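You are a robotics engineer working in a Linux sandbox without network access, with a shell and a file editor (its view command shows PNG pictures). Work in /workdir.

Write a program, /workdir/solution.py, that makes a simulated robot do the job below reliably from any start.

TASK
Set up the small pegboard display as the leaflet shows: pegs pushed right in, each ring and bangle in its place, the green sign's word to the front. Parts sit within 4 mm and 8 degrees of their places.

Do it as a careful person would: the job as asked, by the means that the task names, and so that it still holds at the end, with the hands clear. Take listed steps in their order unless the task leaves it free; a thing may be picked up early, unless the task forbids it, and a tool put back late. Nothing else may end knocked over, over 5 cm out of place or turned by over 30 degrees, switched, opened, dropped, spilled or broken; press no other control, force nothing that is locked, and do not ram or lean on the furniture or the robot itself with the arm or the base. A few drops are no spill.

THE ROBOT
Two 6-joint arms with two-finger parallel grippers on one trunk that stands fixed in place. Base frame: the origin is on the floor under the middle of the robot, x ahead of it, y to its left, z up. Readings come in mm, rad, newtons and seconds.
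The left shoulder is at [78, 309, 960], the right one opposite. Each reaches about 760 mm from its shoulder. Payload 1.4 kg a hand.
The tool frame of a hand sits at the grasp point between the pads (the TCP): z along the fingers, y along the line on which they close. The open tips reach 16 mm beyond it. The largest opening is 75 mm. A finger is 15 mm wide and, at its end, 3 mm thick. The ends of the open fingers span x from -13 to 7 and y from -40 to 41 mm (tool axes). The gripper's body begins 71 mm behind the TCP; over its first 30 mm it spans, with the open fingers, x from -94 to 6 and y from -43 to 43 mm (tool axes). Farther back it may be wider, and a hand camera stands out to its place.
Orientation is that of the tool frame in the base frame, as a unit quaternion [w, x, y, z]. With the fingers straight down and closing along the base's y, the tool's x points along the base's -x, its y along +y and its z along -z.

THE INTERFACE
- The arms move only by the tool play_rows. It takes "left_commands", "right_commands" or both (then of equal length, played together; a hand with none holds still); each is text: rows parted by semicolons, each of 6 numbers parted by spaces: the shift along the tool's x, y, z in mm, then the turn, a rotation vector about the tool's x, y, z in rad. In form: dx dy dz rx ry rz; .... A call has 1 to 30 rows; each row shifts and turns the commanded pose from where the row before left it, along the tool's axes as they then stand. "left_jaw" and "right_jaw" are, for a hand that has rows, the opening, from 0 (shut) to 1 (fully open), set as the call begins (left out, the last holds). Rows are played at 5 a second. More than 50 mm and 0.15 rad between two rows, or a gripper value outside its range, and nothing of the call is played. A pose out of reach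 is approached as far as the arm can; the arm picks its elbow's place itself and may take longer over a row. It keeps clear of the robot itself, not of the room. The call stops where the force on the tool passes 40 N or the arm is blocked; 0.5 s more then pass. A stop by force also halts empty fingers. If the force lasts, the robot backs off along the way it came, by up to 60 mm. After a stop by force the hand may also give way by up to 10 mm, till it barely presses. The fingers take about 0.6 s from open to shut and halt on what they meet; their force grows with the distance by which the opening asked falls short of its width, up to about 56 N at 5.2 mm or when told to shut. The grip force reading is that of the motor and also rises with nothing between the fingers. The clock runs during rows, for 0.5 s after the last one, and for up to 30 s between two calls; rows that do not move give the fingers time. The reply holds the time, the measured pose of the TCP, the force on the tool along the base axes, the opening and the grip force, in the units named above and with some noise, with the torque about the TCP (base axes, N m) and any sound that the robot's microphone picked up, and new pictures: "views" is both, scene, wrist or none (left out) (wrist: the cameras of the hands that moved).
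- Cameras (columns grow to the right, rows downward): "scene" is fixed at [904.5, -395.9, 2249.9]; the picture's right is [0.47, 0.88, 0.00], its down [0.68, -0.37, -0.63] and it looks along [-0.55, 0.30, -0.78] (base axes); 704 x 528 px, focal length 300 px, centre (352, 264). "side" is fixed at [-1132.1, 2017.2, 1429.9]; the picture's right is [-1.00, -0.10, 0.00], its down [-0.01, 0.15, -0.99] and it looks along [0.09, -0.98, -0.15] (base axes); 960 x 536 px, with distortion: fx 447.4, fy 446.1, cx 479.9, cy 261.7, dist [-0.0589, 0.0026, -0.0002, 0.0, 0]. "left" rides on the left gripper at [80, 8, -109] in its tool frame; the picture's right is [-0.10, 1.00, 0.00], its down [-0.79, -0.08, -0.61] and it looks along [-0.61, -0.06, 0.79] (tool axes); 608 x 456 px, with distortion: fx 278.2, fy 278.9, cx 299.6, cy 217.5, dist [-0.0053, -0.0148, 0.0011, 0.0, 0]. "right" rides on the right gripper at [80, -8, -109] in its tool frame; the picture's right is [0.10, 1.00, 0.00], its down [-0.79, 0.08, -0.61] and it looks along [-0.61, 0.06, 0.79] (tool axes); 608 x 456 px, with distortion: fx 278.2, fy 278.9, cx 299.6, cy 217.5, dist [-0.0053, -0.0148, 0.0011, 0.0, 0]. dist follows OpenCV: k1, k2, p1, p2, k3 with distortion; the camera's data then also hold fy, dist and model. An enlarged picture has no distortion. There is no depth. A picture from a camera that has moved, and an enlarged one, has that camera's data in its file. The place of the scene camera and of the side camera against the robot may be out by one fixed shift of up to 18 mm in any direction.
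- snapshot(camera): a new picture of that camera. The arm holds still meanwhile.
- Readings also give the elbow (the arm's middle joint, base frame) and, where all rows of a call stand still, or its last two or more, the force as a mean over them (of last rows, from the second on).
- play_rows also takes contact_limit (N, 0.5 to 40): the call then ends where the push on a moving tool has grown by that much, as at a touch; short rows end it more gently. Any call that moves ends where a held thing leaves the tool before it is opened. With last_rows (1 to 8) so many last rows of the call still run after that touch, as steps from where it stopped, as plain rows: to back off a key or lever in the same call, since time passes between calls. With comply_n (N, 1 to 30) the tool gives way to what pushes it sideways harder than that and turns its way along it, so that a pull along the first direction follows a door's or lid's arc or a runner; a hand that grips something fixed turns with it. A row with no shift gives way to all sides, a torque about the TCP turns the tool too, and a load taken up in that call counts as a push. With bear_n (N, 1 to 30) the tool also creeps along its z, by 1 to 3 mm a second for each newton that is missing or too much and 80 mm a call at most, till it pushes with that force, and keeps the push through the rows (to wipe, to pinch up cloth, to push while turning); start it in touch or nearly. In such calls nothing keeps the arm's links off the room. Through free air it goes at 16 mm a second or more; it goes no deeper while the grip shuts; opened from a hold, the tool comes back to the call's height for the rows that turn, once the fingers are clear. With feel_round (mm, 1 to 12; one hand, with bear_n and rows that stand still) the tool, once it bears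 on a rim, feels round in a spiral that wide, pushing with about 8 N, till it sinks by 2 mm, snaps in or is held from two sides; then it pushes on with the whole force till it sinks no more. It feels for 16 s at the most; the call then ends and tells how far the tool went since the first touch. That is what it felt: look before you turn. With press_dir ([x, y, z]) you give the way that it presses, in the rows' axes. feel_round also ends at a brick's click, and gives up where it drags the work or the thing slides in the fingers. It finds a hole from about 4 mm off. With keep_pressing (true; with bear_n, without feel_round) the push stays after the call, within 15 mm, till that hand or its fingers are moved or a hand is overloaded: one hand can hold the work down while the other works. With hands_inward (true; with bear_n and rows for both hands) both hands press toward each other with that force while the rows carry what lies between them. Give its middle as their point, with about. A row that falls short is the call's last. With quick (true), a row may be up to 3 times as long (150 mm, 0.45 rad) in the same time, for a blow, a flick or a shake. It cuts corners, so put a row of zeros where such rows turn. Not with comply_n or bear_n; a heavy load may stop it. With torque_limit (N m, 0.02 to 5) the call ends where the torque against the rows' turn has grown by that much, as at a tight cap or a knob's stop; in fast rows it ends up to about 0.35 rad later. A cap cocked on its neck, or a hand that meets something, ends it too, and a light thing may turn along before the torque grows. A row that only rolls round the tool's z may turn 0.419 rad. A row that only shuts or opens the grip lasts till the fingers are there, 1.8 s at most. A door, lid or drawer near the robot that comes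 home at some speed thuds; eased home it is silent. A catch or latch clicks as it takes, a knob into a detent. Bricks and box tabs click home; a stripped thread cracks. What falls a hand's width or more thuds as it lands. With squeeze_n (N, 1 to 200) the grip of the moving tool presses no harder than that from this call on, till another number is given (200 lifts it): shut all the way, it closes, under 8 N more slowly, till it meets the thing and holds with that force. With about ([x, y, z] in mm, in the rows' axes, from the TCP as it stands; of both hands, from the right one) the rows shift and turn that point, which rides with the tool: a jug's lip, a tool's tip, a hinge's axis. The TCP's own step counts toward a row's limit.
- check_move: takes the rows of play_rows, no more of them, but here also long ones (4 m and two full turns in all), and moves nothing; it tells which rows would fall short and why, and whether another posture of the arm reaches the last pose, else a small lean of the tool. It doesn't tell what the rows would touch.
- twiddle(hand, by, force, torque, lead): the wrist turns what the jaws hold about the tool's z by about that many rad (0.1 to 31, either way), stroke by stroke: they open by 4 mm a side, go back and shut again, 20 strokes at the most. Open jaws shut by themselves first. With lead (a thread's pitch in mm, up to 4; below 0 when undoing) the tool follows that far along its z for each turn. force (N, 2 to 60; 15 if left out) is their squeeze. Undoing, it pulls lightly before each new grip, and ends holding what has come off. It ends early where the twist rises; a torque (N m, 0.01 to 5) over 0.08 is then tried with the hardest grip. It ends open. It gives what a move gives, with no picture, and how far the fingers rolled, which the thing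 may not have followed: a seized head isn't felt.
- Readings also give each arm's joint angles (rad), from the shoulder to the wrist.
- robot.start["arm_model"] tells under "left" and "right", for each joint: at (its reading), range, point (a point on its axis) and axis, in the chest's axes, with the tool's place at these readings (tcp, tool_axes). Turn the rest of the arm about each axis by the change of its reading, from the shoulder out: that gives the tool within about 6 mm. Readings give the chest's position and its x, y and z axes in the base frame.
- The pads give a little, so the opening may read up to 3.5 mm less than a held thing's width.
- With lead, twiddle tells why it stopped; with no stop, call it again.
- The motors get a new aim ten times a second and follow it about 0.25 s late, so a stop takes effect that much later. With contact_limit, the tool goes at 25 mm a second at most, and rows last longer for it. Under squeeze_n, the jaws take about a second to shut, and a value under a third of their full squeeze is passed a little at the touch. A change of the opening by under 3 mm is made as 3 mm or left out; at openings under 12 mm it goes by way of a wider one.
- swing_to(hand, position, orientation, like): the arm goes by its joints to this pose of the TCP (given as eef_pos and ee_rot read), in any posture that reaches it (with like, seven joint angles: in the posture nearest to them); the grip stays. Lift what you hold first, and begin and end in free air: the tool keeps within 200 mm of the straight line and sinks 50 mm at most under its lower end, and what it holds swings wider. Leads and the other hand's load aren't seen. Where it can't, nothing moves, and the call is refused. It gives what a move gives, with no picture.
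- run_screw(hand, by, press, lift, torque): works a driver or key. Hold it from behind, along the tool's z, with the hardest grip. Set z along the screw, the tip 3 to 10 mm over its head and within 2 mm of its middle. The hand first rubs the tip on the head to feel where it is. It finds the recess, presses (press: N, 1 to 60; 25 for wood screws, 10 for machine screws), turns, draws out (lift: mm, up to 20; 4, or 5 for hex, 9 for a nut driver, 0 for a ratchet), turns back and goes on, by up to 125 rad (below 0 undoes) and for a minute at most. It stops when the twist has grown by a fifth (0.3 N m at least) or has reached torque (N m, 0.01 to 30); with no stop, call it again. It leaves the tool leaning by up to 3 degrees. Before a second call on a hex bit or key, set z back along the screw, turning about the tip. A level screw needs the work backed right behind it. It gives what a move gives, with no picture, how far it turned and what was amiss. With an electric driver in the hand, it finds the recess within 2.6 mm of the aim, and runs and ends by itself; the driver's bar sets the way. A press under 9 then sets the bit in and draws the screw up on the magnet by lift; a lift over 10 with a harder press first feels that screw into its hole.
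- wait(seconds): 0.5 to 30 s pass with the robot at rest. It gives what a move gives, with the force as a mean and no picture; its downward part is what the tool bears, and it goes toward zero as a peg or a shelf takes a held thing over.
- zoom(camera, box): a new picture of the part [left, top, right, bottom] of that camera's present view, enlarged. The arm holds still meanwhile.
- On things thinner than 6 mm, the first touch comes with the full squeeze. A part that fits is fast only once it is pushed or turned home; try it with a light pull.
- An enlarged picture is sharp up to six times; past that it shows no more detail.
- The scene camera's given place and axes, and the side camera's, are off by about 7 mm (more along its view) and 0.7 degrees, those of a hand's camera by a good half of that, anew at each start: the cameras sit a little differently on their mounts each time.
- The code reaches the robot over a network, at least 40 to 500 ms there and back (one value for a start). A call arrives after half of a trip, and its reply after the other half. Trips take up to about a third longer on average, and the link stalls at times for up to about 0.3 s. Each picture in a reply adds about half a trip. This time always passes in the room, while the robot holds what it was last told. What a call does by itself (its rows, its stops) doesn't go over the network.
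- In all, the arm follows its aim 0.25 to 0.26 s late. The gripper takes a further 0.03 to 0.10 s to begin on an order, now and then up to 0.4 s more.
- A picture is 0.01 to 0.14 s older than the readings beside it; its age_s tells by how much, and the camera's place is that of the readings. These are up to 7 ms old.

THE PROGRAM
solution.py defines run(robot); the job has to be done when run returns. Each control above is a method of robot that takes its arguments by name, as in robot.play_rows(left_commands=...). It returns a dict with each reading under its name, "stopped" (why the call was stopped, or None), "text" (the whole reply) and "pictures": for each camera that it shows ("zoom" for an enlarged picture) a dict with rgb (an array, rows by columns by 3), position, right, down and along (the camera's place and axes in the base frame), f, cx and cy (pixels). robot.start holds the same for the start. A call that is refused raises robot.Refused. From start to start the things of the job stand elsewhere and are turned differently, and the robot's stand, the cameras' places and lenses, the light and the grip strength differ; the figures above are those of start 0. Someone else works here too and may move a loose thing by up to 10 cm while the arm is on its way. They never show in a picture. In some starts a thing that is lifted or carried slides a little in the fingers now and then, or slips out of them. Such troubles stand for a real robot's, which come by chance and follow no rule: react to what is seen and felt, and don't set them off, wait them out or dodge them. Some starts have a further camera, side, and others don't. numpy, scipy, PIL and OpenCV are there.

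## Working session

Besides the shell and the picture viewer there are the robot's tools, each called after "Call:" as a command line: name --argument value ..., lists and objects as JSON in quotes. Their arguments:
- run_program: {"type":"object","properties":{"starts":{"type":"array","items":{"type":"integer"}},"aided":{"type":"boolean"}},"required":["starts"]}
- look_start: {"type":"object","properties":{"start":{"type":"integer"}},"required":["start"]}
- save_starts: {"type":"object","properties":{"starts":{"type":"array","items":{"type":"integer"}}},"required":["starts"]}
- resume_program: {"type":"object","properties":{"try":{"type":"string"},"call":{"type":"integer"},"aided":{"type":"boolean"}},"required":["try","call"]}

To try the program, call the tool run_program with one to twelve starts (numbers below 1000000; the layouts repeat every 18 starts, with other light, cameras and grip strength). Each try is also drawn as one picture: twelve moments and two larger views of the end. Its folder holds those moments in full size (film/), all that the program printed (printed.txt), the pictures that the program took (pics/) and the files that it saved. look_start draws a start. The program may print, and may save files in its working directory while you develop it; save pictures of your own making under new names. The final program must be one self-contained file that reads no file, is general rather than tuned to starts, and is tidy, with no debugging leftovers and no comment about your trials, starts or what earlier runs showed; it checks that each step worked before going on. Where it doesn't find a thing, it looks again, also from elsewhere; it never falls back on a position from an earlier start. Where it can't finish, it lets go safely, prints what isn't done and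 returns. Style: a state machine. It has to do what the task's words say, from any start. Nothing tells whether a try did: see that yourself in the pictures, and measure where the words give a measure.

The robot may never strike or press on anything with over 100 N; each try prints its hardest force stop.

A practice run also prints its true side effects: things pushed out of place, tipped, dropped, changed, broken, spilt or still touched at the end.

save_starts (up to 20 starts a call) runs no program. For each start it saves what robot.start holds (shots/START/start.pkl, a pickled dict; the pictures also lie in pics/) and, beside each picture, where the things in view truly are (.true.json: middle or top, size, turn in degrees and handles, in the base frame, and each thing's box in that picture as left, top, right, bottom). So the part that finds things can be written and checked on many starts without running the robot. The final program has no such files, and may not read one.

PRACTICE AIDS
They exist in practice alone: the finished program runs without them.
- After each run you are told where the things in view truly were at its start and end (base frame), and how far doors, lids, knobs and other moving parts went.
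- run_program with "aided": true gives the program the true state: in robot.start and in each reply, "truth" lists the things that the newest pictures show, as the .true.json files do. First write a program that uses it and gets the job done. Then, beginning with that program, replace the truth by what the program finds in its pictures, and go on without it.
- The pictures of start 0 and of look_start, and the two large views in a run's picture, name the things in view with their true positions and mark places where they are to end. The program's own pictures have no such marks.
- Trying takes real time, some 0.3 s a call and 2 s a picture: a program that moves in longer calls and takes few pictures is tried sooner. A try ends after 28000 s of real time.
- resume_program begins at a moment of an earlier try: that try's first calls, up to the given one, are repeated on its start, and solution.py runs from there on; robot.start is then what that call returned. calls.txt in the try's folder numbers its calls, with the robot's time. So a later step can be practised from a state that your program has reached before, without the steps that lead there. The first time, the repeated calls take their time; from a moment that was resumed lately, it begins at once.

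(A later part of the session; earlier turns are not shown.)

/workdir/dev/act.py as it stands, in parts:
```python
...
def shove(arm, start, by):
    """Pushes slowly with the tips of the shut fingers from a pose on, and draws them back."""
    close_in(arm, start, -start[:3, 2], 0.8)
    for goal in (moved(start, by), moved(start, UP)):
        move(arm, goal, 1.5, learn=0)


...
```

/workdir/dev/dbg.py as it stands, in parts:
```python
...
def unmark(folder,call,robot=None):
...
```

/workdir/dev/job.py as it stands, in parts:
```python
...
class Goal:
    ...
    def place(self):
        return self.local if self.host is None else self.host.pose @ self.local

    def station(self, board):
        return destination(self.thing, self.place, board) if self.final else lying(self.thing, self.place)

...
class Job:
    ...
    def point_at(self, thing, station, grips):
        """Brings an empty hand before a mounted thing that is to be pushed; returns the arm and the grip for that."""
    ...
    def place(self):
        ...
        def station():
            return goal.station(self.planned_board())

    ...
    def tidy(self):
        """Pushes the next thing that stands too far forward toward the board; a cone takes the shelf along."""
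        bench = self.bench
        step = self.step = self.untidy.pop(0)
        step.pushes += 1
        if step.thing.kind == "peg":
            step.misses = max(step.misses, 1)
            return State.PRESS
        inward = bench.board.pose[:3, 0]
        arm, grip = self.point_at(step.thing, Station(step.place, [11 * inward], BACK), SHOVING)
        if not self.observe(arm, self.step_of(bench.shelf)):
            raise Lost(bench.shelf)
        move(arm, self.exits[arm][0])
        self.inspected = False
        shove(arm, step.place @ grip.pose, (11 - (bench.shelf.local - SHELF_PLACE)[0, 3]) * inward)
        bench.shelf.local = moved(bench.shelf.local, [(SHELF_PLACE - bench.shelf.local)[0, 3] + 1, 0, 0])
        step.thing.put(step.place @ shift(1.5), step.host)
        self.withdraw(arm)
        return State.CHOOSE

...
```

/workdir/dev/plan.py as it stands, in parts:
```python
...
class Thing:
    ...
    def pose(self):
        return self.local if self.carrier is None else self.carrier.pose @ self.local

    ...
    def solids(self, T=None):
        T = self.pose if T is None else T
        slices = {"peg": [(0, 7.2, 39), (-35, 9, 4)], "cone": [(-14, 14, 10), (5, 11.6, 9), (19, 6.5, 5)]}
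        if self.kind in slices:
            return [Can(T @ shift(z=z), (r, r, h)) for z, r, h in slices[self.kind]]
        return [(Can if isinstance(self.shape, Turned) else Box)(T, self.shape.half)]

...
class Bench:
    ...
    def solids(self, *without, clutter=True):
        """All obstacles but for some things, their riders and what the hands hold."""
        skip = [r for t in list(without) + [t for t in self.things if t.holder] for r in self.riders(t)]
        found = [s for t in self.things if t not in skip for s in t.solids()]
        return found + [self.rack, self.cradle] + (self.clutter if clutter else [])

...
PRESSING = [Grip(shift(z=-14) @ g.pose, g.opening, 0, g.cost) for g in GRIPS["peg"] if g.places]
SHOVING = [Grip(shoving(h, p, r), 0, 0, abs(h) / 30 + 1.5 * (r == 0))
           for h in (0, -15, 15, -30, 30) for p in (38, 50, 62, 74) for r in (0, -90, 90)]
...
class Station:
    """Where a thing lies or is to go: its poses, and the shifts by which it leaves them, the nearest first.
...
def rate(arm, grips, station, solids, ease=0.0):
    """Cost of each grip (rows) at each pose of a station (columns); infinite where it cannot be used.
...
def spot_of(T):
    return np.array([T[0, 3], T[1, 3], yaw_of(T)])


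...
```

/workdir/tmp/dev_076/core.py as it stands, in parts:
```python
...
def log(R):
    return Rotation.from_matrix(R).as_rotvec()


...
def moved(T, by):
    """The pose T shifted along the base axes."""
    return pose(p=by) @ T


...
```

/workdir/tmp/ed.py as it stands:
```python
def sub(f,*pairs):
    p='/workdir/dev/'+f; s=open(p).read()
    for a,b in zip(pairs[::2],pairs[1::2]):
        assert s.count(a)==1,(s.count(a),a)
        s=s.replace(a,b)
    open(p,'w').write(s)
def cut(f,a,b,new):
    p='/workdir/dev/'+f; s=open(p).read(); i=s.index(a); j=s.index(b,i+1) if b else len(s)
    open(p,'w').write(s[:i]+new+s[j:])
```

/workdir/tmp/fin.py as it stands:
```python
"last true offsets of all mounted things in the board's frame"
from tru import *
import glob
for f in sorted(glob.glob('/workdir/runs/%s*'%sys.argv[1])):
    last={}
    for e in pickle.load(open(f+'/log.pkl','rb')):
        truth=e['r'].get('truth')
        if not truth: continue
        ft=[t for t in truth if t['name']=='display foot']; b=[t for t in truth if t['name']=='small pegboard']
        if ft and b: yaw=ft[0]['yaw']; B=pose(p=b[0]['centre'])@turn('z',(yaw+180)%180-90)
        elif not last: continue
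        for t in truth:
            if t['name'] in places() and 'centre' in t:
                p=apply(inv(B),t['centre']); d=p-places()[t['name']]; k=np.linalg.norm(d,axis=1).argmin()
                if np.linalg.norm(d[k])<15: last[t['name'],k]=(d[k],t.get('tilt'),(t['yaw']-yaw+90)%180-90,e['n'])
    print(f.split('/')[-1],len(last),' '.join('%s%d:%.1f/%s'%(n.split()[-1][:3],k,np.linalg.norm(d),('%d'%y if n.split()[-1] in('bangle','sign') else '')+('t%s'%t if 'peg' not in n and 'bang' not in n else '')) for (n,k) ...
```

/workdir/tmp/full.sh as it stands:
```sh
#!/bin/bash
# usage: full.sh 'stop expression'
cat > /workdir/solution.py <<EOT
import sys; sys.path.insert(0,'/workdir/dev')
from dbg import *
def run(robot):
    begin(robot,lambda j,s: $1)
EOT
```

```bash
cd /workdir/tmp; export OMP_NUM_THREADS=1 OPENBLAS_NUM_THREADS=1; cat > e1.py <<'EOT'
from ed import *
sub('job.py','''        inward = bench.board.pose[:3, 0]
        arm, grip = self.point_at(step.thing, Station(step.place, [11 * inward], BACK), SHOVING)
''','''        arm, grip = self.point_at(step.thing, Station(step.place, [11 * step.place[:3, 0]], BACK), SHOVING)
''','''        shove(arm, step.place @ grip.pose, (11 - (bench.shelf.local - SHELF_PLACE)[0, 3]) * inward)
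        bench.shelf.local = moved(bench.shelf.local, [(SHELF_PLACE - bench.shelf.local)[0, 3] + 1, 0, 0])
''','''        gap = 1 + (SHELF_PLACE - bench.shelf.local)[0, 3]
        shove(arm, step.place @ grip.pose, (10 + gap) * step.place[:3, 0])
        bench.shelf.local = moved(bench.shelf.local, [gap, 0, 0])
''','''        bench = self.bench
        thing = bench.board if self.missing is bench.board.carrier else self.missing
''','''        bench, self.untidy, self.inspected = self.bench, [], False
        thing = bench.board if self.missing is bench.board.carrier else self.missing
''')
EOT
python e1.py; cat > sh.py <<'EOT'
import sys; sys.path.insert(0,'/workdir/dev')
from dbg import *
np.set_printoptions(precision=1,suppress=True,linewidth=200,sign=' ')
K=[(h,p,r) for h in (0, -15, 15, -30, 30) for p in (38, 50, 62, 74) for r in (0, -90, 90)]
for pat in sys.argv[1:]:
  for f in sorted(glob.glob('/workdir/runs/%s*'%pat)):
    L=open(f+'/log.txt').read().split('\n')
    ns=[int(l.split()[0][1:-1]) for l in L if ' inspect ' in l]
    if len(ns)<2: continue
    j,s,E,st=unmark(f,ns[-1]); out=[]
    for step in j.steps[8:10]:
        c=np.array([rate(a,SHOVING,Station(step.place,[11*step.place[:3,0]],BACK),j.bench.solids(step.thing),0.7)[:,0] for a in j.arms])
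        a,k=np.unravel_index(c.argmin(),c.shape); out.append('%s %s %.1f n%d'%('lr'[a],K[k],c.min(),np.isfinite(c).sum()))
    pg=[min(rate(a,PRESSING,s.station(j.bench.board.pose),j.bench.solids(s.thing),0.7).min() for a in j.arms) for s in j.steps[1:7]]
    print(f[-12:],spot_of(j.bench.foot.pose),out,np.array(pg))
EOT
python sh.py 070 072 064; cat dryA.txt | cut -c1-100
```

```text
070_start121 [ 555.4  112.9   40.7] ['r (30, 62, 0) 4.2 n4', 'l (0, 38, 90) 1.4 n61'] [ 1.1  1.   0.9  0.7  0.8  0.7]
070_start122 [ 559.4   56.1   31.3] ['r (30, 62, 0) 4.2 n3', 'l (0, 38, 90) 1.4 n65'] [ 1.3  1.   0.8  0.8  0.8  0.8]
070_start123 [ 522.5   19.8   17.4] ['r (30, 50, 0) 4.1 n6', 'l (0, 38, 90) 1.4 n62'] [ 2.   1.4  0.7  0.8  0.7  0.7]
070_start124 [ 611.5  137.7   28.2] ['r (30, 62, 0) 4.2 n3', 'l (0, 38, 90) 1.4 n65'] [ 1.6  1.1  0.7  0.6  0.7  0.6]
070_start125 [ 563.    18.7   32.2] ['r (30, 62, 0) 4.2 n4', 'l (0, 50, 90) 1.5 n59'] [ 1.3  1.3  1.1  0.8  0.8  0.9]
070_start126 [ 528.2   86.4   36.7] ['r (30, 62, 0) 4.2 n3', 'l (0, 38, 90) 1.3 n58'] [ 1.2  1.1  0.8  0.8  0.8  0.9]
070_start127 [ 494.8   81.9   17.3] ['r (30, 62, 0) 4.1 n6', 'l (0, 38, 90) 1.4 n56'] [ 2.1  1.6  0.8  0.7  0.7  0.7]
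070_start128 [499.4 -14.8  25. ] ['r (30, 62, 0) 4.2 n3', 'l (0, 38, 90) 1.4 n51'] [ 1.1  1.   0.8  0.8  0.8  0.8]
072_start135 [503.6 -26.1  12.8] ['l (0, 38, 90) 1.4 n55', 'r (0, 38, -90) 1.4 n48'] [ 1.8  1.5  0.8  0.7  0.7  0.7]
072_start137 [ 465.1    7.4   12.5] ['l (0, 38, 90) 1.4 n47', 'l (0, 38, 90) 1.4 n46'] [ 1.6  1.4  0.8  0.8  0.7  0.7]
072_start138 [ 523.1   95.1   33.6] ['l (0, 38, 90) 1.3 n62', 'l (0, 38, 90) 1.5 n54'] [ 1.3  1.2  0.8  0.8  0.8  0.8]
072_start140 [ 551.7   66.3   33.8] ['l (0, 38, 90) 1.4 n62', 'r (0, 38, -90) 1.5 n57'] [ 1.2  1.   0.8  0.8  0.8  0.8]
072_start141 [ 521.6   20.2   16.5] ['l (0, 38, 90) 1.4 n64', 'l (0, 38, 90) 1.4 n57'] [ 2.1  1.5  0.7  0.8  0.7  0.7]
072_start142 [ 616.1  122.    28.5] ['l (0, 38, 90) 1.4 n64', 'l (0, 50, 90) 1.6 n58'] [ 1.4  1.   0.7  0.6  0.7  0.6]
/064_start65 [ 467.6    4.9   13.1] ['r (30, 62, 0) 4.2 n3', 'l (0, 38, 90) 1.4 n45'] [ 1.6  1.4  0.8  0.8  0.7  0.7]
/064_start66 [ 532.3   94.2   36.9] ['r (30, 62, 0) 4.2 n4', 'l (0, 38, 90) 1.3 n61'] [ 1.2  1.1  0.8  0.8  0.8  0.8]
/064_start70 [ 610.1   79.7   30.5] ['r (30, 62, 0) 4.1 n3', 'l (0, 38, 90) 1.4 n68'] [ 1.2  0.9  0.8  0.7  0.6  0.8]
/064_start71 [ 564.1   20.8   32.8] ['r (30, 62, 0) 4.2 n3', 'l (0, 50, 90) 1.5 n59'] [ 1.3  1.3  1.1  0.8  0.8  0.9]
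/064_start78 [ 485.5   65.4   15.9] ['r (30, 62, 0) 4.7 n2', 'l (0, 38, 90) 1.4 n56'] [ 2.1  1.6  0.9  0.7  0.7  0.7]
L0 ~shelf:l2[398,254] ~sign:l3[678,366] slide[531,95,32] board:l2 q1.5 shelf:l5 > cone:r6[454,2] con
L1 slide[506,76,28] board:l2 q1.5 shelf:r11 > cone:r7[300,240] cone:l1 q1.7 cone:r7[300,240] cone:l0
L2 slide[508,-24,24] board:l2 q1.2 shelf:r6 > cone:r2 q1.3 cone:r6[258,184] cone:l0 q1.3 ring:r7[272
```

```bash
cd /workdir/tmp; cat > e1.py <<'EOT'
from ed import *
sub('plan.py','abs(h) / 30 + 1.5 * (r == 0))','abs(h) / 30 + abs(p - 50) / 30 + 1.5 * (r == 0))')
EOT
python e1.py; cd ..; bash tmp/full.sh 'j.troubles[j.step]>=5'
```

```text
(no output)
```

Call:
run_program --starts '[143,144,145,146,147,148,149,150]' --aided true

```text
start 143: the program ran to its end; ended at 2921 s after 1806 calls; force stops 0; side effects: none; picture: runs/077_start143/film.png
truly, at the start (base frame, mm): display foot middle [674.0, -109.0, 757.0], turned -72.0 degrees; small pegboard middle [643.0, 223.0, 865.0], turned -9.0 degrees; display peg middle [445.0, -5.0, 759.0], turned -105.0 degrees; display peg middle [436.0, -42.0, 759.0], turned -105.0 degrees; display peg middle [427.0, -77.0, 759.0], turned -105.0 degrees; display peg middle [418.0, -112.0, 759.0], turned -105.0 degrees; display peg middle [408.0, -147.0, 759.0], turned -105.0 degrees; display peg middle [399.0, -181.0, 759.0], turned -105.0 degrees; ring shelf middle [424.0, 141.0, 748.0], turned 9.0 degrees; ring cone middle [513.0, -133.0, 764.0], turned -80.0 degrees; wide band ring middle [654.0, -309.0, 744.0], turned -120.0 degrees; ring cone middle [744.0, -327.0, 764.0], turned 175.0 degrees; wide band ring middle [699.0, -384.0, 744.0], turned -150.0 degrees; resin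 bangle middle [522.0, -394.0, 748.0], turned -97.0 degrees; resin bangle middle [411.0, -271.0, 748.0], turned -71.0 degrees; resin bangle middle [402.0, -394.0, 748.0], turned -87.0 degrees
truly, at the end (base frame, mm): display foot middle [565.0, 25.0, 757.0], turned -57.0 degrees; small pegboard middle [571.0, 29.0, 864.0], turned -57.0 degrees; display peg middle [496.0, 87.0, 809.0], turned 122.0 degrees; display peg middle [545.0, 12.0, 809.0], turned 121.0 degrees; display peg middle [594.0, -63.0, 855.0], turned -42.0 degrees; display peg middle [495.0, 86.0, 945.0], turned 124.0 degrees; display peg middle [544.0, 12.0, 945.0], turned 120.0 degrees; display peg middle [594.0, -64.0, 945.0], turned -41.0 degrees; ring shelf middle [517.0, 47.0, 817.0], turned 123.0 degrees; ring cone middle [497.0, 77.0, 846.0], turned 173.0 degrees; wide band ring middle [497.0, 77.0, 856.0], turned -75.0 degrees; ring cone middle [536.0, 17.0, 846.0], turned 12.0 degrees; resin bangle middle [592.0, -66.0, 830.0], turned -57.0 degrees; resin bangle middle [493.0, 83.0, 920.0], turned -36.0 degrees; resin bangle middle [542.0, 10.0, 920.0], turned -12.0 degrees; resin bangle middle [592.0, -67.0, 920.0], turned -57.0 degrees
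pick: the ring is not where it was
the pink is off by 2.9 mm and 2 degrees
pick: the sign is not where it was

start 144: the program ran to its end; ended at 1552 s after 829 calls; force stops 0; side effects: show cone is still touched; picture: runs/077_start144/film.png
truly, at the start (base frame, mm): display foot middle [670.0, -21.0, 757.0], turned -86.0 degrees; small pegboard middle [653.0, 291.0, 865.0], turned -4.0 degrees; display peg middle [397.0, 30.0, 759.0], turned -82.0 degrees; display peg middle [403.0, -8.0, 759.0], turned -82.0 degrees; display peg middle [408.0, -43.0, 759.0], turned -82.0 degrees; display peg middle [413.0, -79.0, 759.0], turned -82.0 degrees; display peg middle [418.0, -115.0, 759.0], turned -82.0 degrees; display peg middle [423.0, -150.0, 759.0], turned -82.0 degrees; ring shelf middle [494.0, 96.0, 748.0], turned -1.0 degrees; ring cone middle [677.0, -272.0, 764.0], turned 8.0 degrees; wide band ring middle [546.0, -162.0, 744.0], turned -110.0 degrees; ring cone middle [530.0, -71.0, 764.0], turned 106.0 degrees; wide band ring middle [608.0, -240.0, 744.0], turned -110.0 degrees; resin bangle middle [495.0, -332.0, 748.0], turned -93.0 degrees; resin bangle middle [410.0, -230.0, 748.0], turned -90.0 degrees; resin bangle middle [391.0, -342.0, 748.0], turned -113.0 degrees
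truly, at the end (base frame, mm): display foot middle [542.0, 101.0, 757.0], turned -56.0 degrees; small pegboard middle [548.0, 106.0, 864.0], turned -56.0 degrees; display peg middle [472.0, 163.0, 810.0], turned 124.0 degrees; display peg middle [522.0, 88.0, 810.0], turned 123.0 degrees; display peg middle [572.0, 14.0, 855.0], turned -46.0 degrees; display peg middle [471.0, 164.0, 945.0], turned 123.0 degrees; display peg middle [522.0, 89.0, 945.0], turned 123.0 degrees; display peg middle [571.0, 15.0, 945.0], turned 121.0 degrees; ring shelf middle [494.0, 123.0, 818.0], turned -56.0 degrees; ring cone middle [677.0, -272.0, 764.0], turned 8.0 degrees; wide band ring middle [546.0, -162.0, 744.0], turned -110.0 degrees; ring cone middle [467.0, -21.0, 825.0], turned 121.0 degrees; wide band ring middle [608.0, -240.0, 744.0], turned -110.0 degrees; resin bangle middle [495.0, -332.0, 748.0], turned -93.0 degrees; resin bangle middle [410.0, -230.0, 748.0], turned -90.0 degrees; resin bangle middle [391.0, -342.0, 748.0], turned -113.0 degrees
place: the cone does not come down to its place
place: the cone is not where it was
place: the cone is not where it was
place: the cone is not where it was
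place: the cone is not where it was

start 145: the program ran to its end; ended at 2011 s after 1298 calls; force stops 0; side effects: none; picture: runs/077_start145/film.png
truly, at the start (base frame, mm): display foot middle [466.0, 83.0, 757.0], turned -92.0 degrees; small pegboard middle [473.0, 362.0, 865.0], turned -4.0 degrees; display peg middle [278.0, 168.0, 759.0], turned -79.0 degrees; display peg middle [285.0, 130.0, 759.0], turned -79.0 degrees; display peg middle [292.0, 95.0, 759.0], turned -79.0 degrees; display peg middle [299.0, 60.0, 759.0], turned -79.0 degrees; display peg middle [307.0, 24.0, 759.0], turned -79.0 degrees; display peg middle [314.0, -11.0, 759.0], turned -79.0 degrees; ring shelf middle [289.0, 294.0, 748.0], turned -79.0 degrees; ring cone middle [571.0, -87.0, 764.0], turned -59.0 degrees; wide band ring middle [435.0, -106.0, 744.0], turned -69.0 degrees; ring cone middle [521.0, -165.0, 764.0], turned -49.0 degrees; wide band ring middle [493.0, -259.0, 744.0], turned -86.0 degrees; resin bangle middle [354.0, -230.0, 748.0], turned -84.0 degrees; resin bangle middle [261.0, -125.0, 748.0], turned -88.0 degrees; resin bangle middle [245.0, -248.0, 748.0], turned -88.0 degrees
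truly, at the end (base frame, mm): display foot middle [512.0, 95.0, 757.0], turned -60.0 degrees; small pegboard middle [519.0, 98.0, 864.0], turned -60.0 degrees; display peg middle [447.0, 161.0, 809.0], turned -63.0 degrees; display peg middle [491.0, 83.0, 809.0], turned 118.0 degrees; display peg middle [536.0, 5.0, 855.0], turned 119.0 degrees; display peg middle [446.0, 159.0, 945.0], turned 121.0 degrees; display peg middle [490.0, 81.0, 944.0], turned 120.0 degrees; display peg middle [536.0, 4.0, 945.0], turned -62.0 degrees; ring shelf middle [466.0, 120.0, 817.0], turned -60.0 degrees; ring cone middle [447.0, 152.0, 846.0], turned 140.0 degrees; resin bangle middle [534.0, 3.0, 830.0], turned -57.0 degrees; resin bangle middle [445.0, 157.0, 920.0], turned -57.0 degrees; resin bangle middle [489.0, 79.0, 920.0], turned -31.0 degrees; resin bangle middle [535.0, 2.0, 920.0], turned -55.0 degrees; header sign middle [517.0, 98.0, 990.0], turned -60.0 degrees; swift post middle [265.0, -520.0, 781.0], turned -90.0 degrees

start 146: the program ran to its end; ended at 1967 s after 1215 calls; force stops 0; side effects: none; picture: runs/077_start146/film.png
truly, at the start (base frame, mm): display foot middle [519.0, -43.0, 757.0], turned -78.0 degrees; small pegboard middle [476.0, 272.0, 865.0], turned -2.0 degrees; display peg middle [269.0, 58.0, 759.0], turned -101.0 degrees; display peg middle [262.0, 21.0, 759.0], turned -101.0 degrees; display peg middle [255.0, -15.0, 759.0], turned -101.0 degrees; display peg middle [248.0, -50.0, 759.0], turned -101.0 degrees; display peg middle [241.0, -85.0, 759.0], turned -101.0 degrees; display peg middle [234.0, -121.0, 759.0], turned -101.0 degrees; ring shelf middle [277.0, 146.0, 748.0], turned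 -19.0 degrees; ring cone middle [363.0, -117.0, 764.0], turned -91.0 degrees; wide band ring middle [471.0, -266.0, 744.0], turned -105.0 degrees; ring cone middle [576.0, -241.0, 764.0], turned -102.0 degrees; wide band ring middle [458.0, -340.0, 744.0], turned -72.0 degrees; resin bangle middle [379.0, -351.0, 748.0], turned -90.0 degrees; resin bangle middle [254.0, -224.0, 748.0], turned 81.0 degrees; resin bangle middle [241.0, -340.0, 748.0], turned -100.0 degrees
truly, at the end (base frame, mm): display foot middle [502.0, -18.0, 757.0], turned -66.0 degrees; small pegboard middle [508.0, -15.0, 864.0], turned -66.0 degrees; display peg middle [442.0, 55.0, 809.0], turned 111.0 degrees; display peg middle [479.0, -27.0, 809.0], turned 96.0 degrees; display peg middle [516.0, -109.0, 855.0], turned -65.0 degrees; display peg middle [442.0, 54.0, 945.0], turned 129.0 degrees; display peg middle [479.0, -29.0, 945.0], turned 131.0 degrees; display peg middle [515.0, -109.0, 945.0], turned 112.0 degrees; ring shelf middle [457.0, 12.0, 817.0], turned 114.0 degrees; ring cone middle [440.0, 45.0, 846.0], turned -66.0 degrees; ring cone middle [468.0, -23.0, 845.0], turned 72.0 degrees; wide band ring middle [468.0, -23.0, 855.0], turned 131.0 degrees; resin bangle middle [513.0, -112.0, 830.0], turned 111.0 degrees; resin bangle middle [438.0, 53.0, 920.0], turned 115.0 degrees; resin bangle middle [476.0, -32.0, 920.0], turned -37.0 degrees; resin bangle middle [512.0, -109.0, 920.0], turned -62.0 degrees
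pick: the cone is not where it was

start 147: the program ran to its end; ended at 2256 s after 1540 calls; force stops 0; side effects: none; picture: runs/077_start147/film.png
truly, at the start (base frame, mm): display foot middle [584.0, 124.0, 757.0], turned -89.0 degrees; small pegboard middle [555.0, 430.0, 865.0], turned -2.0 degrees; display peg middle [433.0, 198.0, 759.0], turned -104.0 degrees; display peg middle [424.0, 160.0, 759.0], turned -104.0 degrees; display peg middle [416.0, 125.0, 759.0], turned -104.0 degrees; display peg middle [407.0, 90.0, 759.0], turned -104.0 degrees; display peg middle [398.0, 55.0, 759.0], turned -104.0 degrees; display peg middle [390.0, 21.0, 759.0], turned -104.0 degrees; ring shelf middle [393.0, 280.0, 748.0], turned -2.0 degrees; ring cone middle [690.0, 24.0, 764.0], turned -39.0 degrees; wide band ring middle [607.0, -119.0, 744.0], turned -94.0 degrees; ring cone middle [650.0, -69.0, 764.0], turned 97.0 degrees; wide band ring middle [562.0, -120.0, 744.0], turned -121.0 degrees; resin bangle middle [480.0, -200.0, 748.0], turned -92.0 degrees; resin bangle middle [370.0, -80.0, 748.0], turned -91.0 degrees; resin bangle middle [363.0, -186.0, 748.0], turned -91.0 degrees
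truly, at the end (base frame, mm): display foot middle [605.0, 162.0, 757.0], turned -58.0 degrees; small pegboard middle [611.0, 165.0, 864.0], turned -58.0 degrees; display peg middle [537.0, 224.0, 809.0], turned -75.0 degrees; display peg middle [585.0, 148.0, 809.0], turned -75.0 degrees; display peg middle [632.0, 73.0, 855.0], turned 120.0 degrees; display peg middle [537.0, 224.0, 944.0], turned -57.0 degrees; display peg middle [584.0, 147.0, 944.0], turned -56.0 degrees; display peg middle [631.0, 71.0, 945.0], turned -59.0 degrees; ring shelf middle [558.0, 183.0, 817.0], turned -58.0 degrees; ring cone middle [536.0, 213.0, 845.0], turned -144.0 degrees; wide band ring middle [535.0, 213.0, 855.0], turned 115.0 degrees; ring cone middle [575.0, 151.0, 846.0], turned -58.0 degrees; wide band ring middle [574.0, 151.0, 856.0], turned 76.0 degrees; resin bangle middle [627.0, 72.0, 830.0], turned -83.0 degrees; resin bangle middle [532.0, 221.0, 920.0], turned -62.0 degrees; resin bangle middle [582.0, 144.0, 920.0], turned -69.0 degrees
the orange is off by 3.5 mm and 3 degrees

start 148: the program ran to its end; ended at 2632 s after 1800 calls; force stops 0; side effects: none; picture: runs/077_start148/film.png
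truly, at the start (base frame, mm): display foot middle [600.0, -35.0, 757.0], turned -83.0 degrees; small pegboard middle [452.0, 271.0, 865.0], turned -11.0 degrees; display peg middle [377.0, 47.0, 759.0], turned -88.0 degrees; display peg middle [378.0, 8.0, 759.0], turned -88.0 degrees; display peg middle [380.0, -28.0, 759.0], turned -88.0 degrees; display peg middle [381.0, -64.0, 759.0], turned -88.0 degrees; display peg middle [382.0, -100.0, 759.0], turned -88.0 degrees; display peg middle [383.0, -135.0, 759.0], turned -88.0 degrees; ring shelf middle [418.0, 152.0, 748.0], turned 6.0 degrees; ring cone middle [481.0, -88.0, 764.0], turned -9.0 degrees; wide band ring middle [645.0, -292.0, 744.0], turned 11.0 degrees; ring cone middle [695.0, -366.0, 764.0], turned -174.0 degrees; wide band ring middle [593.0, -298.0, 744.0], turned -61.0 degrees; resin bangle middle [472.0, -347.0, 748.0], turned -92.0 degrees; resin bangle middle [354.0, -234.0, 748.0], turned 103.0 degrees; resin bangle middle [360.0, -340.0, 748.0], turned -90.0 degrees
truly, at the end (base frame, mm): display foot middle [550.0, -31.0, 757.0], turned -67.0 degrees; small pegboard middle [556.0, -28.0, 864.0], turned -67.0 degrees; display peg middle [492.0, 42.0, 809.0], turned 113.0 degrees; display peg middle [527.0, -40.0, 809.0], turned 112.0 degrees; display peg middle [562.0, -123.0, 854.0], turned 99.0 degrees; display peg middle [491.0, 42.0, 945.0], turned 100.0 degrees; display peg middle [526.0, -41.0, 945.0], turned 114.0 degrees; display peg middle [561.0, -123.0, 945.0], turned -65.0 degrees; ring shelf middle [506.0, -1.0, 817.0], turned -68.0 degrees; ring cone middle [492.0, 32.0, 846.0], turned -129.0 degrees; wide band ring middle [492.0, 31.0, 856.0], turned -133.0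 degrees; ring cone middle [519.0, -34.0, 846.0], turned -153.0 degrees; wide band ring middle [519.0, -34.0, 856.0], turned 174.0 degrees; resin bangle middle [559.0, -126.0, 830.0], turned 110.0 degrees; resin bangle middle [487.0, 40.0, 920.0], turned 113.0 degrees; resin bangle middle [523.0, -44.0, 920.0], turned -11.0 degrees
the cone is off by 1.4 mm and 6 degrees
the pink is off by 1.1 mm and 7 degrees
the purple is off by 3.8 mm and 4 degrees
the purple is off by 3.1 mm and 2 degrees
the purple is off by 3.3 mm and 3 degrees

start 149: the program ran to its end; ended at 2771 s after 1505 calls; force stops 0; side effects: none; picture: runs/077_start149/film.png
truly, at the start (base frame, mm): display foot middle [564.0, 16.0, 757.0], turned -95.0 degrees; small pegboard middle [491.0, 305.0, 865.0], turned -10.0 degrees; display peg middle [381.0, 112.0, 759.0], turned -101.0 degrees; display peg middle [374.0, 74.0, 759.0], turned -101.0 degrees; display peg middle [368.0, 39.0, 759.0], turned -101.0 degrees; display peg middle [361.0, 3.0, 759.0], turned -101.0 degrees; display peg middle [355.0, -32.0, 759.0], turned -101.0 degrees; display peg middle [348.0, -68.0, 759.0], turned -101.0 degrees; ring shelf middle [397.0, 194.0, 748.0], turned 1.0 degrees; ring cone middle [624.0, -293.0, 764.0], turned -127.0 degrees; wide band ring middle [609.0, -221.0, 744.0], turned -103.0 degrees; ring cone middle [679.0, -139.0, 764.0], turned 17.0 degrees; wide band ring middle [528.0, -191.0, 744.0], turned -154.0 degrees; resin bangle middle [479.0, -297.0, 748.0], turned -85.0 degrees; resin bangle middle [335.0, -177.0, 748.0], turned -89.0 degrees; resin bangle middle [378.0, -296.0, 748.0], turned -94.0 degrees
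truly, at the end (base frame, mm): display foot middle [569.0, 23.0, 757.0], turned -62.0 degrees; small pegboard middle [575.0, 27.0, 864.0], turned -62.0 degrees; display peg middle [505.0, 91.0, 809.0], turned 119.0 degrees; display peg middle [548.0, 12.0, 809.0], turned 120.0 degrees; display peg middle [590.0, -67.0, 855.0], turned -58.0 degrees; display peg middle [504.0, 91.0, 945.0], turned 118.0 degrees; display peg middle [547.0, 12.0, 945.0], turned 116.0 degrees; display peg middle [589.0, -67.0, 945.0], turned 116.0 degrees; ring shelf middle [524.0, 50.0, 817.0], turned 118.0 degrees; ring cone middle [540.0, 20.0, 846.0], turned 63.0 degrees; ring cone middle [507.0, 81.0, 846.0], turned -119.0 degrees; resin bangle middle [587.0, -70.0, 830.0], turned -62.0 degrees; resin bangle middle [502.0, 89.0, 920.0], turned -64.0 degrees; resin bangle middle [544.0, 9.0, 920.0], turned 110.0 degrees; resin bangle middle [586.0, -67.0, 920.0], turned 120.0 degrees; header sign middle [573.0, 27.0, 990.0], turned -62.0 degrees
pick: the ring is not where it was
the teal is off by 3.8 mm and 5 degrees

start 150: the program ran to its end; ended at 2318 s after 1434 calls; force stops 0; side effects: none; picture: runs/077_start150/film.png
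truly, at the start (base frame, mm): display foot middle [491.0, 55.0, 757.0], turned -81.0 degrees; small pegboard middle [424.0, 368.0, 865.0], turned 3.0 degrees; display peg middle [219.0, 183.0, 759.0], turned -83.0 degrees; display peg middle [224.0, 145.0, 759.0], turned -83.0 degrees; display peg middle [228.0, 109.0, 759.0], turned -83.0 degrees; display peg middle [232.0, 74.0, 759.0], turned -83.0 degrees; display peg middle [236.0, 38.0, 759.0], turned -83.0 degrees; display peg middle [240.0, 2.0, 759.0], turned -83.0 degrees; ring shelf middle [233.0, 263.0, 748.0], turned 5.0 degrees; ring cone middle [466.0, -158.0, 764.0], turned -76.0 degrees; wide band ring middle [359.0, -157.0, 744.0], turned -113.0 degrees; ring cone middle [543.0, -196.0, 764.0], turned -69.0 degrees; wide band ring middle [427.0, -241.0, 744.0], turned 135.0 degrees; resin bangle middle [333.0, -235.0, 748.0], turned -84.0 degrees; resin bangle middle [209.0, -103.0, 748.0], turned -79.0 degrees; resin bangle middle [197.0, -209.0, 748.0], turned -94.0 degrees
truly, at the end (base frame, mm): display foot middle [493.0, 63.0, 757.0], turned -72.0 degrees; small pegboard middle [500.0, 65.0, 864.0], turned -72.0 degrees; display peg middle [443.0, 140.0, 809.0], turned -74.0 degrees; display peg middle [498.0, -30.0, 855.0], turned -60.0 degrees; display peg middle [442.0, 141.0, 945.0], turned -77.0 degrees; display peg middle [469.0, 55.0, 945.0], turned 108.0 degrees; display peg middle [498.0, -31.0, 945.0], turned 108.0 degrees; ring shelf middle [454.0, 96.0, 817.0], turned -72.0 degrees; ring cone middle [443.0, 130.0, 846.0], turned -48.0 degrees; wide band ring middle [442.0, 130.0, 856.0], turned 98.0 degrees; ring cone middle [465.0, 60.0, 846.0], turned -163.0 degrees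; wide band ring middle [464.0, 60.0, 856.0], turned -38.0 degrees; resin bangle middle [494.0, -30.0, 830.0], turned -69.0 degrees; resin bangle middle [438.0, 140.0, 920.0], turned 121.0 degrees; resin bangle middle [467.0, 54.0, 920.0], turned -54.0 degrees; resin bangle middle [495.0, -33.0, 920.0], turned -65.0 degrees
pick: the cone is not where it was
```

```bash
cd /workdir; cat tmp/dryA.txt | cut -c1-60; grep -c TROUBLE tmp/dryA.txt; ps aux | grep dry.py | head -2; cd tmp; export OMP_NUM_THREADS=1 OPENBLAS_NUM_THREADS=1; python fin.py 077; python ax.py 077; for d in ../runs/077*; do echo $d; grep "TROUBLE\|TIDY" $d/log.txt | cut -c1-170; done
```

```text
L0 ~shelf:l2[398,254] ~sign:l3[678,366] slide[531,95,32] boa
L1 slide[506,76,28] board:l2 q1.5 shelf:r11 > cone:r7[300,24
L2 slide[508,-24,24] board:l2 q1.2 shelf:r6 > cone:r2 q1.3 c
L3 ~cone:r12[566,-180] slide[597,155,28] board:l3 q1.1 shelf
L4 slide[548,-31,25] board:l3 q1.1 shelf:r11 > cone:r7[328,1
L5 slide[570,13,29] board:l3 q1.1 shelf:l2 > cone:r7 (PICK 2
L6 (PREPARE 63s) slide[491,50,15] board:l2 q1.4 shelf:l0[300
L7 ~cone:l6[384,198] slide[499,-58,20] board:l2 q1.1 shelf:r
L8 ~cone:l10[230,128] ~cone:r7[230,184] slide[533,74,27] boa
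L9 (PREPARE 19s) slide[487,-45,9] board:l3 q1.2 shelf:r7 > c
L10 ~orange:r2[384,72] ~pink:r7[384,-152] ~purple:r9[664,-33
L11 (PREPARE 21s) slide[478,-7,11] board:l2 q1.3 shelf:l2[25
L12 (PREPARE 16s) ~sign:l3[412,-180] ~cone:r6[370,142] ~cone
L13 (PREPARE 15s) ~cone:l10[314,408] slide[541,102,31] board
L14 (PREPARE 25s) slide[556,44,32] board:l2 q1.2 peg:l4[328,
L15 slide[522,11,16] board:l3 q1.2 shelf:l5 > cone:r7[244,24
L16 (PREPARE 22s) ~cone:l6[440,44] slide[580,123,20] board:l
L17 ~shelf:l2[426,198] ~sign:l3[370,30] slide[572,16,32] boa
0
agent    31019  0.0  0.0   4320  2640 ?        S    14:35   0:00 grep dry.py
077_start143 15 peg0:2.7/ peg1:2.6/ peg2:1.6/ peg3:2.8/ peg4:2.1/ peg5:1.8/ ban0:2.7/21 ban1:1.7/45 ban2:2.6/0 ban3:2.3/0 con0:2.6/t4 con1:2.5/t4 she0:3.0/t4 rin0:2.6/t3 rin1:2.5/t2
077_start144 8 peg0:1.6/ peg1:1.9/ peg2:1.9/ peg3:2.1/ peg4:1.7/ peg5:2.6/ con0:3.0/t3 she0:2.1/t3
077_start145 16 peg0:2.6/ peg1:3.0/ peg2:2.2/ peg3:2.8/ peg4:4.0/ peg5:2.3/ sig0:2.0/0t1 ban0:2.6/3 ban1:2.1/29 ban2:2.3/5 ban3:1.8/3 con0:3.1/t4 con1:3.3/t4 she0:3.1/t4 rin0:3.1/t4 rin1:3.6/t3
077_start146 15 peg0:2.9/ peg1:2.8/ peg2:1.8/ peg3:2.3/ peg4:2.5/ peg5:2.4/ ban0:1.8/1 ban1:3.0/29 ban2:3.1/4 ban3:1.7/-3 con0:3.7/t4 con1:5.5/t4 she0:3.0/t4 rin0:3.7/t4 rin1:5.5/t3
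077_start147 14 peg0:2.8/ peg1:2.6/ peg2:1.8/ peg3:2.8/ peg4:3.3/ peg5:2.8/ ban0:2.4/-4 ban1:2.9/-11 ban3:3.1/-25 con0:4.4/t4 con1:3.9/t4 she0:3.4/t4 rin0:5.0/t3 rin1:4.3/t3
077_start148 14 peg0:2.8/ peg1:2.7/ peg2:2.7/ peg3:2.5/ peg4:2.7/ peg5:2.6/ ban0:2.1/0 ban1:2.6/56 ban3:2.0/-3 con0:2.6/t4 con1:2.7/t4 she0:3.1/t4 rin0:3.0/t4 rin1:2.7/t2
077_start149 14 peg0:2.9/ peg1:2.6/ peg2:1.5/ peg3:2.6/ peg4:2.0/ peg5:2.0/ ban0:1.8/-2 ban1:2.0/-8 ban3:2.0/0 con0:3.0/t4 con1:3.1/t4 she0:3.3/t4 rin0:2.7/t4 rin1:2.6/t2
077_start150 14 peg0:2.8/ peg1:2.6/ peg2:1.7/ peg3:1.9/ peg4:2.6/ peg5:2.0/ ban0:1.6/13 ban1:1.7/18 ban3:2.2/3 con0:3.3/t4 con1:3.9/t4 she0:3.5/t4 rin0:2.8/t3 rin1:3.6/t6
077_start143 1198 pegs [-0.9 -1.  -0.7 -2.2 -0.9 -0.6] shelf 0.4 cones [ 1.4 -0.3] bangles  lean -0.7
077_start143 1801 pegs [ 2.9 -0.7  0.2 -0.5  0.3 -0.9] shelf 1.0 cones [ 1.9  1.1] bangles [ 1.3  2.3  0.7  1.7] lean -0.8
077_start145 1025 pegs [-1.4  0.1 -0.6 -0.2 -1.6 -0.6] shelf 1.6 cones [ 1.3  1.7] bangles  lean -0.7
077_start145 1293 pegs [ 1.7 -0.4  0.5  0.2 -1.   0.3] shelf 1.6 cones [ 1.4  1.3] bangles [ 2.3  2.5  3.4  2.4] lean -0.8
077_start146 928 pegs [-0.5 -0.7  0.7 -0.3 -0.3 -0.8] shelf 0.6 cones [ 0.4 -1.2] bangles  lean -0.5
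077_start146 1210 pegs [-1.5 -2.1 -2.1 -1.1 -1.4 -0.8] shelf -0.2 cones [-0.4 -3.1] bangles [-0.7 -0.6 -0.4 -0.5] lean -0.5
077_start147 1172 pegs [-0.3 -1.1 -0.9 -1.4 -1.5 -1.4] shelf 0.2 cones [-1.4 -0.7] bangles  lean -0.7
077_start147 1535 pegs [-0.3 -1.5 -1.1  0.7 -0.7 -0.5] shelf 0.4 cones [-2.  -0.8] bangles [ 0.5  1.3  0.7  1. ] lean -1.3
077_start148 1119 pegs [-0.5 -0.8 -0.3 -0.6 -0.8 -0.5] shelf 0.5 cones [-0.9 -1.8] bangles  lean -0.5
077_start148 1798 pegs [-1.  -0.8 -0.9 -0.4 -0.9 -0.3] shelf 0.1 cones [ 1.9  1.8] bangles [-0.5 -0.6  0.9  0.1] lean -0.4
077_start149 1091 pegs [-0.7 -0.8 -0.4 -0.8 -0.7  1. ] shelf 0.4 cones [ 0.7  0.4] bangles  lean -0.6
077_start149 1500 pegs [-1.4 -0.8 -0.2 -0.4 -0.2  0.9] shelf 1.4 cones [ 1.9  2.1] bangles [ 2.   2.   2.7  1.7] lean -0.6
077_start150 1060 pegs [ 0.3 -0.9 -0.5  0.1 -0.3 -0.9] shelf 0.8 cones [ 0.3 -0.6] bangles  lean -0.7
077_start150 1432 pegs [ 0.  -1.1 -0.9 -0.1 -1.  -0.8] shelf 1.5 cones [ 1.6  0.4] bangles [ 1.2  0.7 -0.1 -0.4] lean -0.8
../runs/077_start143
[933]   TROUBLE the ring is not where it was ['pick']
[1198] TIDY orange 2026s
[1524]   TROUBLE the sign is not where it was ['pick', 'approach']
[1696] TIDY  2532s
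[1710] TIDY  2548s
../runs/077_start144
[796]   TROUBLE the cone does not come down to its place ['place', 'lower']
[810]   TROUBLE the cone is not where it was ['place', 'observe']
[816]   TROUBLE the cone is not where it was ['place', 'observe']
[822]   TROUBLE the cone is not where it was ['place', 'observe']
[828]   TROUBLE the cone is not where it was ['place', 'observe']
../runs/077_start145
../runs/077_start146
[602]   TROUBLE the cone is not where it was ['pick', 'approach']
../runs/077_start147
../runs/077_start148
[1601] TIDY  2374s
[1617] TIDY  2390s
[1713] TIDY  2460s
../runs/077_start149
[948]   TROUBLE the ring is not where it was ['pick', 'approach']
[1392] TIDY  2392s
[1409] TIDY  2412s
../runs/077_start150
[713]   TROUBLE the cone is not where it was ['pick', 'approach']
[1324] TIDY  2186s
[1337] TIDY  2201s
```

```bash
cd /workdir; awk -F'[][]' '$2>=715' runs/077_start144/log.txt | cut -c1-170; ls runs/077_start144/s07[789]*.jpg runs/077_start144/s08*.jpg
```

```text
[715]   sight shelf held  sup 0.95/0.96 n 130 d [ 0.1  0.  -0.2] [ 0.4 -0.2  0.2] err [1.5 0.6 0.7]
[715] PLACE shelf 1574s
[718]   sight board   sup 0.96/0.99 n 113 d [ 0.2  2.5 -0.2] [ 0.2 -0.4  0.3] err [0.7 0.4 0.1]
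[718]   sight shelf held  sup 0.98/0.94 n 126 d [ 0.   0.4 -0.2] [-0.7  0.  -0.3] err [1.  1.1 1. ]
[721]   sight board   sup 0.88/0.99 n 136 d [ 0.7  0.7 -0.2] [-0.3  0.5  0. ] err [ 0.4  1.1 -0.1]
[721]   sight shelf held  sup 0.83/0.89 n 101 d [-0.  -0.1  0. ] [0.3 0.  0. ] err [0.9 0.7 0.2]
[728]   settle 0.78 in 6
[734]   settle 0.61 in 6
[736]   settle 0.37 in 2
[741] CHECK shelf 1611s
[743]   sight board   sup 0.96/1.00 n 140 d [-0.4  2.2  0.5] [ 0.6 -0.9  0. ] err [0.  3.3 0.4]
[743]   sight shelf   sup 0.95/0.91 n 224 d [ 1.2 -0.5 -1.9] [ 1.6 -2.4  0. ] err [-0.2  3.   0.2]
[743]   misfit 2.3 mm 2.8 deg [ 0.74 -1.13 -1.88]
[743] CHOOSE shelf 1613s
[743] PICK cone 1613s
[748]   sight cone   sup 1.00/0.58 n 53 d [0.6 0.4 0.3] [ 0.   0.1 -0. ] err [ 0.9  0.3 -0.1]
[751]   sight cone   sup 1.00/0.83 n 48 d [-0.1  0.2  1.3] [ 0.1  0.3 -0.1] err [0.7 0.5 1.2]
[753]   settle 0.89 in 1
[754]   grip right 26.7
[756]   by right 2
[756] CARRY cone 1629s
[758]   sight cone held FAILED sup 0.24/0.24 n 25 d [-0.3  0.6 -0.5] [-0.1 -0.1 -0.1] err [1.4 0.3 1.5]
[758]   sight cone held FAILED sup 0.24/0.24 n 25 d [-0.3  0.6 -0.5] [-0.1 -0.1 -0.1] err [1.4 0.3 1.5]
[758] PLACE cone 1631s
[762]   sight board   sup 0.90/1.00 n 70 d [ 0.1 -3.5 -0.7] [ 0.  -0.1 -0.5] err [ 0.2 -0.2 -0.4]
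[762]   sight shelf   sup 0.99/0.99 n 151 d [-0.4 -0.5 -0.4] [-0.2  0.2  0.2] err [-0.1 -0.4 -1. ]
[762]   sight cone held FAILED sup 0.71/0.71 n 7 d [-0.5  0.2 -0.5] [-0.  -0.1 -0. ] err [-0.4 -0.3  2.5]
[765]   sight board   sup 0.74/0.98 n 87 d [-0.2  0.1 -0.1] [-0.1  0.1  0.1] err [ 0.  -0.1 -0.4]
[765]   sight shelf   sup 0.99/1.00 n 108 d [-0.  -0.1 -0.4] [-0.3  0.1  0. ] err [-0.4 -0.6 -1.4]
[765]   sight cone held FAILED sup 1.00/1.00 n 8 d [-0.1  0.2 -0.1] [-0. -0. -0.] err [ 0.6 -0.6  2.1]
[770]   settle 4.12 in 5
[772]   sight board   sup 0.76/0.93 n 85 d [0.8 0.3 0.4] [-0.   0.   0.1] err [ 0.8  0.2 -0.1]
[772]   sight shelf   sup 0.97/0.99 n 107 d [ 0.  -0.  -0.1] [-0.1 -0.3 -0. ] err [ 0.3 -0.5 -1.1]
[772]   sight cone held FAILED sup 0.75/0.75 n 8 d [0.5 0.1 0.3] [-0.  0. -0.] err [ 1.  -0.4  2.5]
[777]   settle 2.13 in 5
[779]   sight board   sup 0.66/0.99 n 89 d [ 0.5  2.4 -0.2] [-0.2  0.2 -0.1] err [ 0.2  1.5 -0.3]
[779]   sight shelf   sup 0.96/1.00 n 105 d [-0.  -0.1 -0.3] [-0.2  0.3  0.3] err [ 0.6  1.6 -1.4]
[779]   sight cone held FAILED sup 0.89/0.89 n 9 d [-0.3  0.3 -0.3] [-0. -0. -0.] err [0.4 1.6 1.6]
[786]   settle 9.48 in 7
[792]   settle 5.60 in 5
[796]   settle 13.68 in 4
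[796]   TROUBLE the cone does not come down to its place ['place', 'lower']
[796] RECOVER cone 1687s
[803]   settle 17.61 in 5
[804] CARRY cone 1701s
[806]   sight cone held FAILED sup 0.64/0.64 n 11 d [1.5 0.6 0.3] [-0.1 -8.  -0.1] err [ 0.5 -0.8  3.3]
[806] PLACE cone 1705s
[810]   sight cone held FAILED sup 0.28/0.28 n 32 d [1.3 0.6 0.3] [-0.1 -7.6 -0.1] err [0.8 2.3 2.6]
[810]   sight cone held FAILED sup 0.28/0.28 n 32 d [1.3 0.6 0.3] [-0.1 -7.6 -0.1] err [0.8 2.3 2.6]
[810]   TROUBLE the cone is not where it was ['place', 'observe']
[810] RECOVER cone 1719s
[811] CARRY cone 1720s
[813]   sight cone held FAILED sup 0.28/0.28 n 32 d [1.3 0.7 0.5] [-0.1 -7.7 -0.1] err [0.6 3.3 2.3]
[813]   sight cone held FAILED sup 0.28/0.28 n 32 d [1.3 0.7 0.5] [-0.1 -7.7 -0.1] err [0.6 3.3 2.3]
[813] PLACE cone 1726s
[816]   sight cone held FAILED sup 0.29/0.29 n 42 d [-1.7 -0.2  0.4] [-0.2 15.8 -0.1] err [1.3 0.  0. ]
[816]   sight cone held FAILED sup 0.29/0.29 n 42 d [-1.7 -0.2  0.4] [-0.2 15.8 -0.1] err [1.3 0.  0. ]
[816]   TROUBLE the cone is not where it was ['place', 'observe']
[816] RECOVER cone 1731s
[817] CARRY cone 1732s
[819]   sight cone held FAILED sup 0.26/0.26 n 31 d [1.3 0.6 0.4] [-0.1 -7.7 -0.1] err [1.1 2.1 2. ]
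[819]   sight cone held FAILED sup 0.26/0.26 n 31 d [1.3 0.6 0.4] [-0.1 -7.7 -0.1] err [1.1 2.1 2. ]
[819] PLACE cone 1736s
[822]   sight cone held FAILED sup 0.33/0.33 n 43 d [-1.7 -0.3  0.3] [-0.1 15.8 -0. ] err [ 1.  -0.1  0.6]
[822]   sight cone held FAILED sup 0.33/0.33 n 43 d [-1.7 -0.3  0.3] [-0.1 15.8 -0. ] err [ 1.  -0.1  0.6]
[822]   TROUBLE the cone is not where it was ['place', 'observe']
[822] RECOVER cone 1741s
[823] CARRY cone 1742s
[825]   sight cone held FAILED sup 0.29/0.29 n 62 d [-2.7  0.2  0.4] [-0.2 24.2 -0.1] err [ 1.6 -0.6  0.1]
[825]   sight cone held FAILED sup 0.29/0.29 n 62 d [-2.7  0.2  0.4] [-0.2 24.2 -0.1] err [ 1.6 -0.6  0.1]
[825] PLACE cone 1748s
[828]   sight cone held FAILED sup 0.31/0.31 n 32 d [1.3 0.6 0.4] [-0.1 -7.6 -0.2] err [1.1 2.1 2. ]
[828]   sight cone held FAILED sup 0.31/0.31 n 32 d [1.3 0.6 0.4] [-0.1 -7.6 -0.2] err [1.1 2.1 2. ]
[828]   TROUBLE the cone is not where it was ['place', 'observe']
[828] RECOVER cone 1753s
runs/077_start144/s0772.jpg
runs/077_start144/s0779.jpg
runs/077_start144/s0806.jpg
runs/077_start144/s0810.jpg
runs/077_start144/s0813.jpg
runs/077_start144/s0816.jpg
runs/077_start144/s0819.jpg
runs/077_start144/s0822.jpg
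runs/077_start144/s0825.jpg
runs/077_start144/s0828.jpg
```

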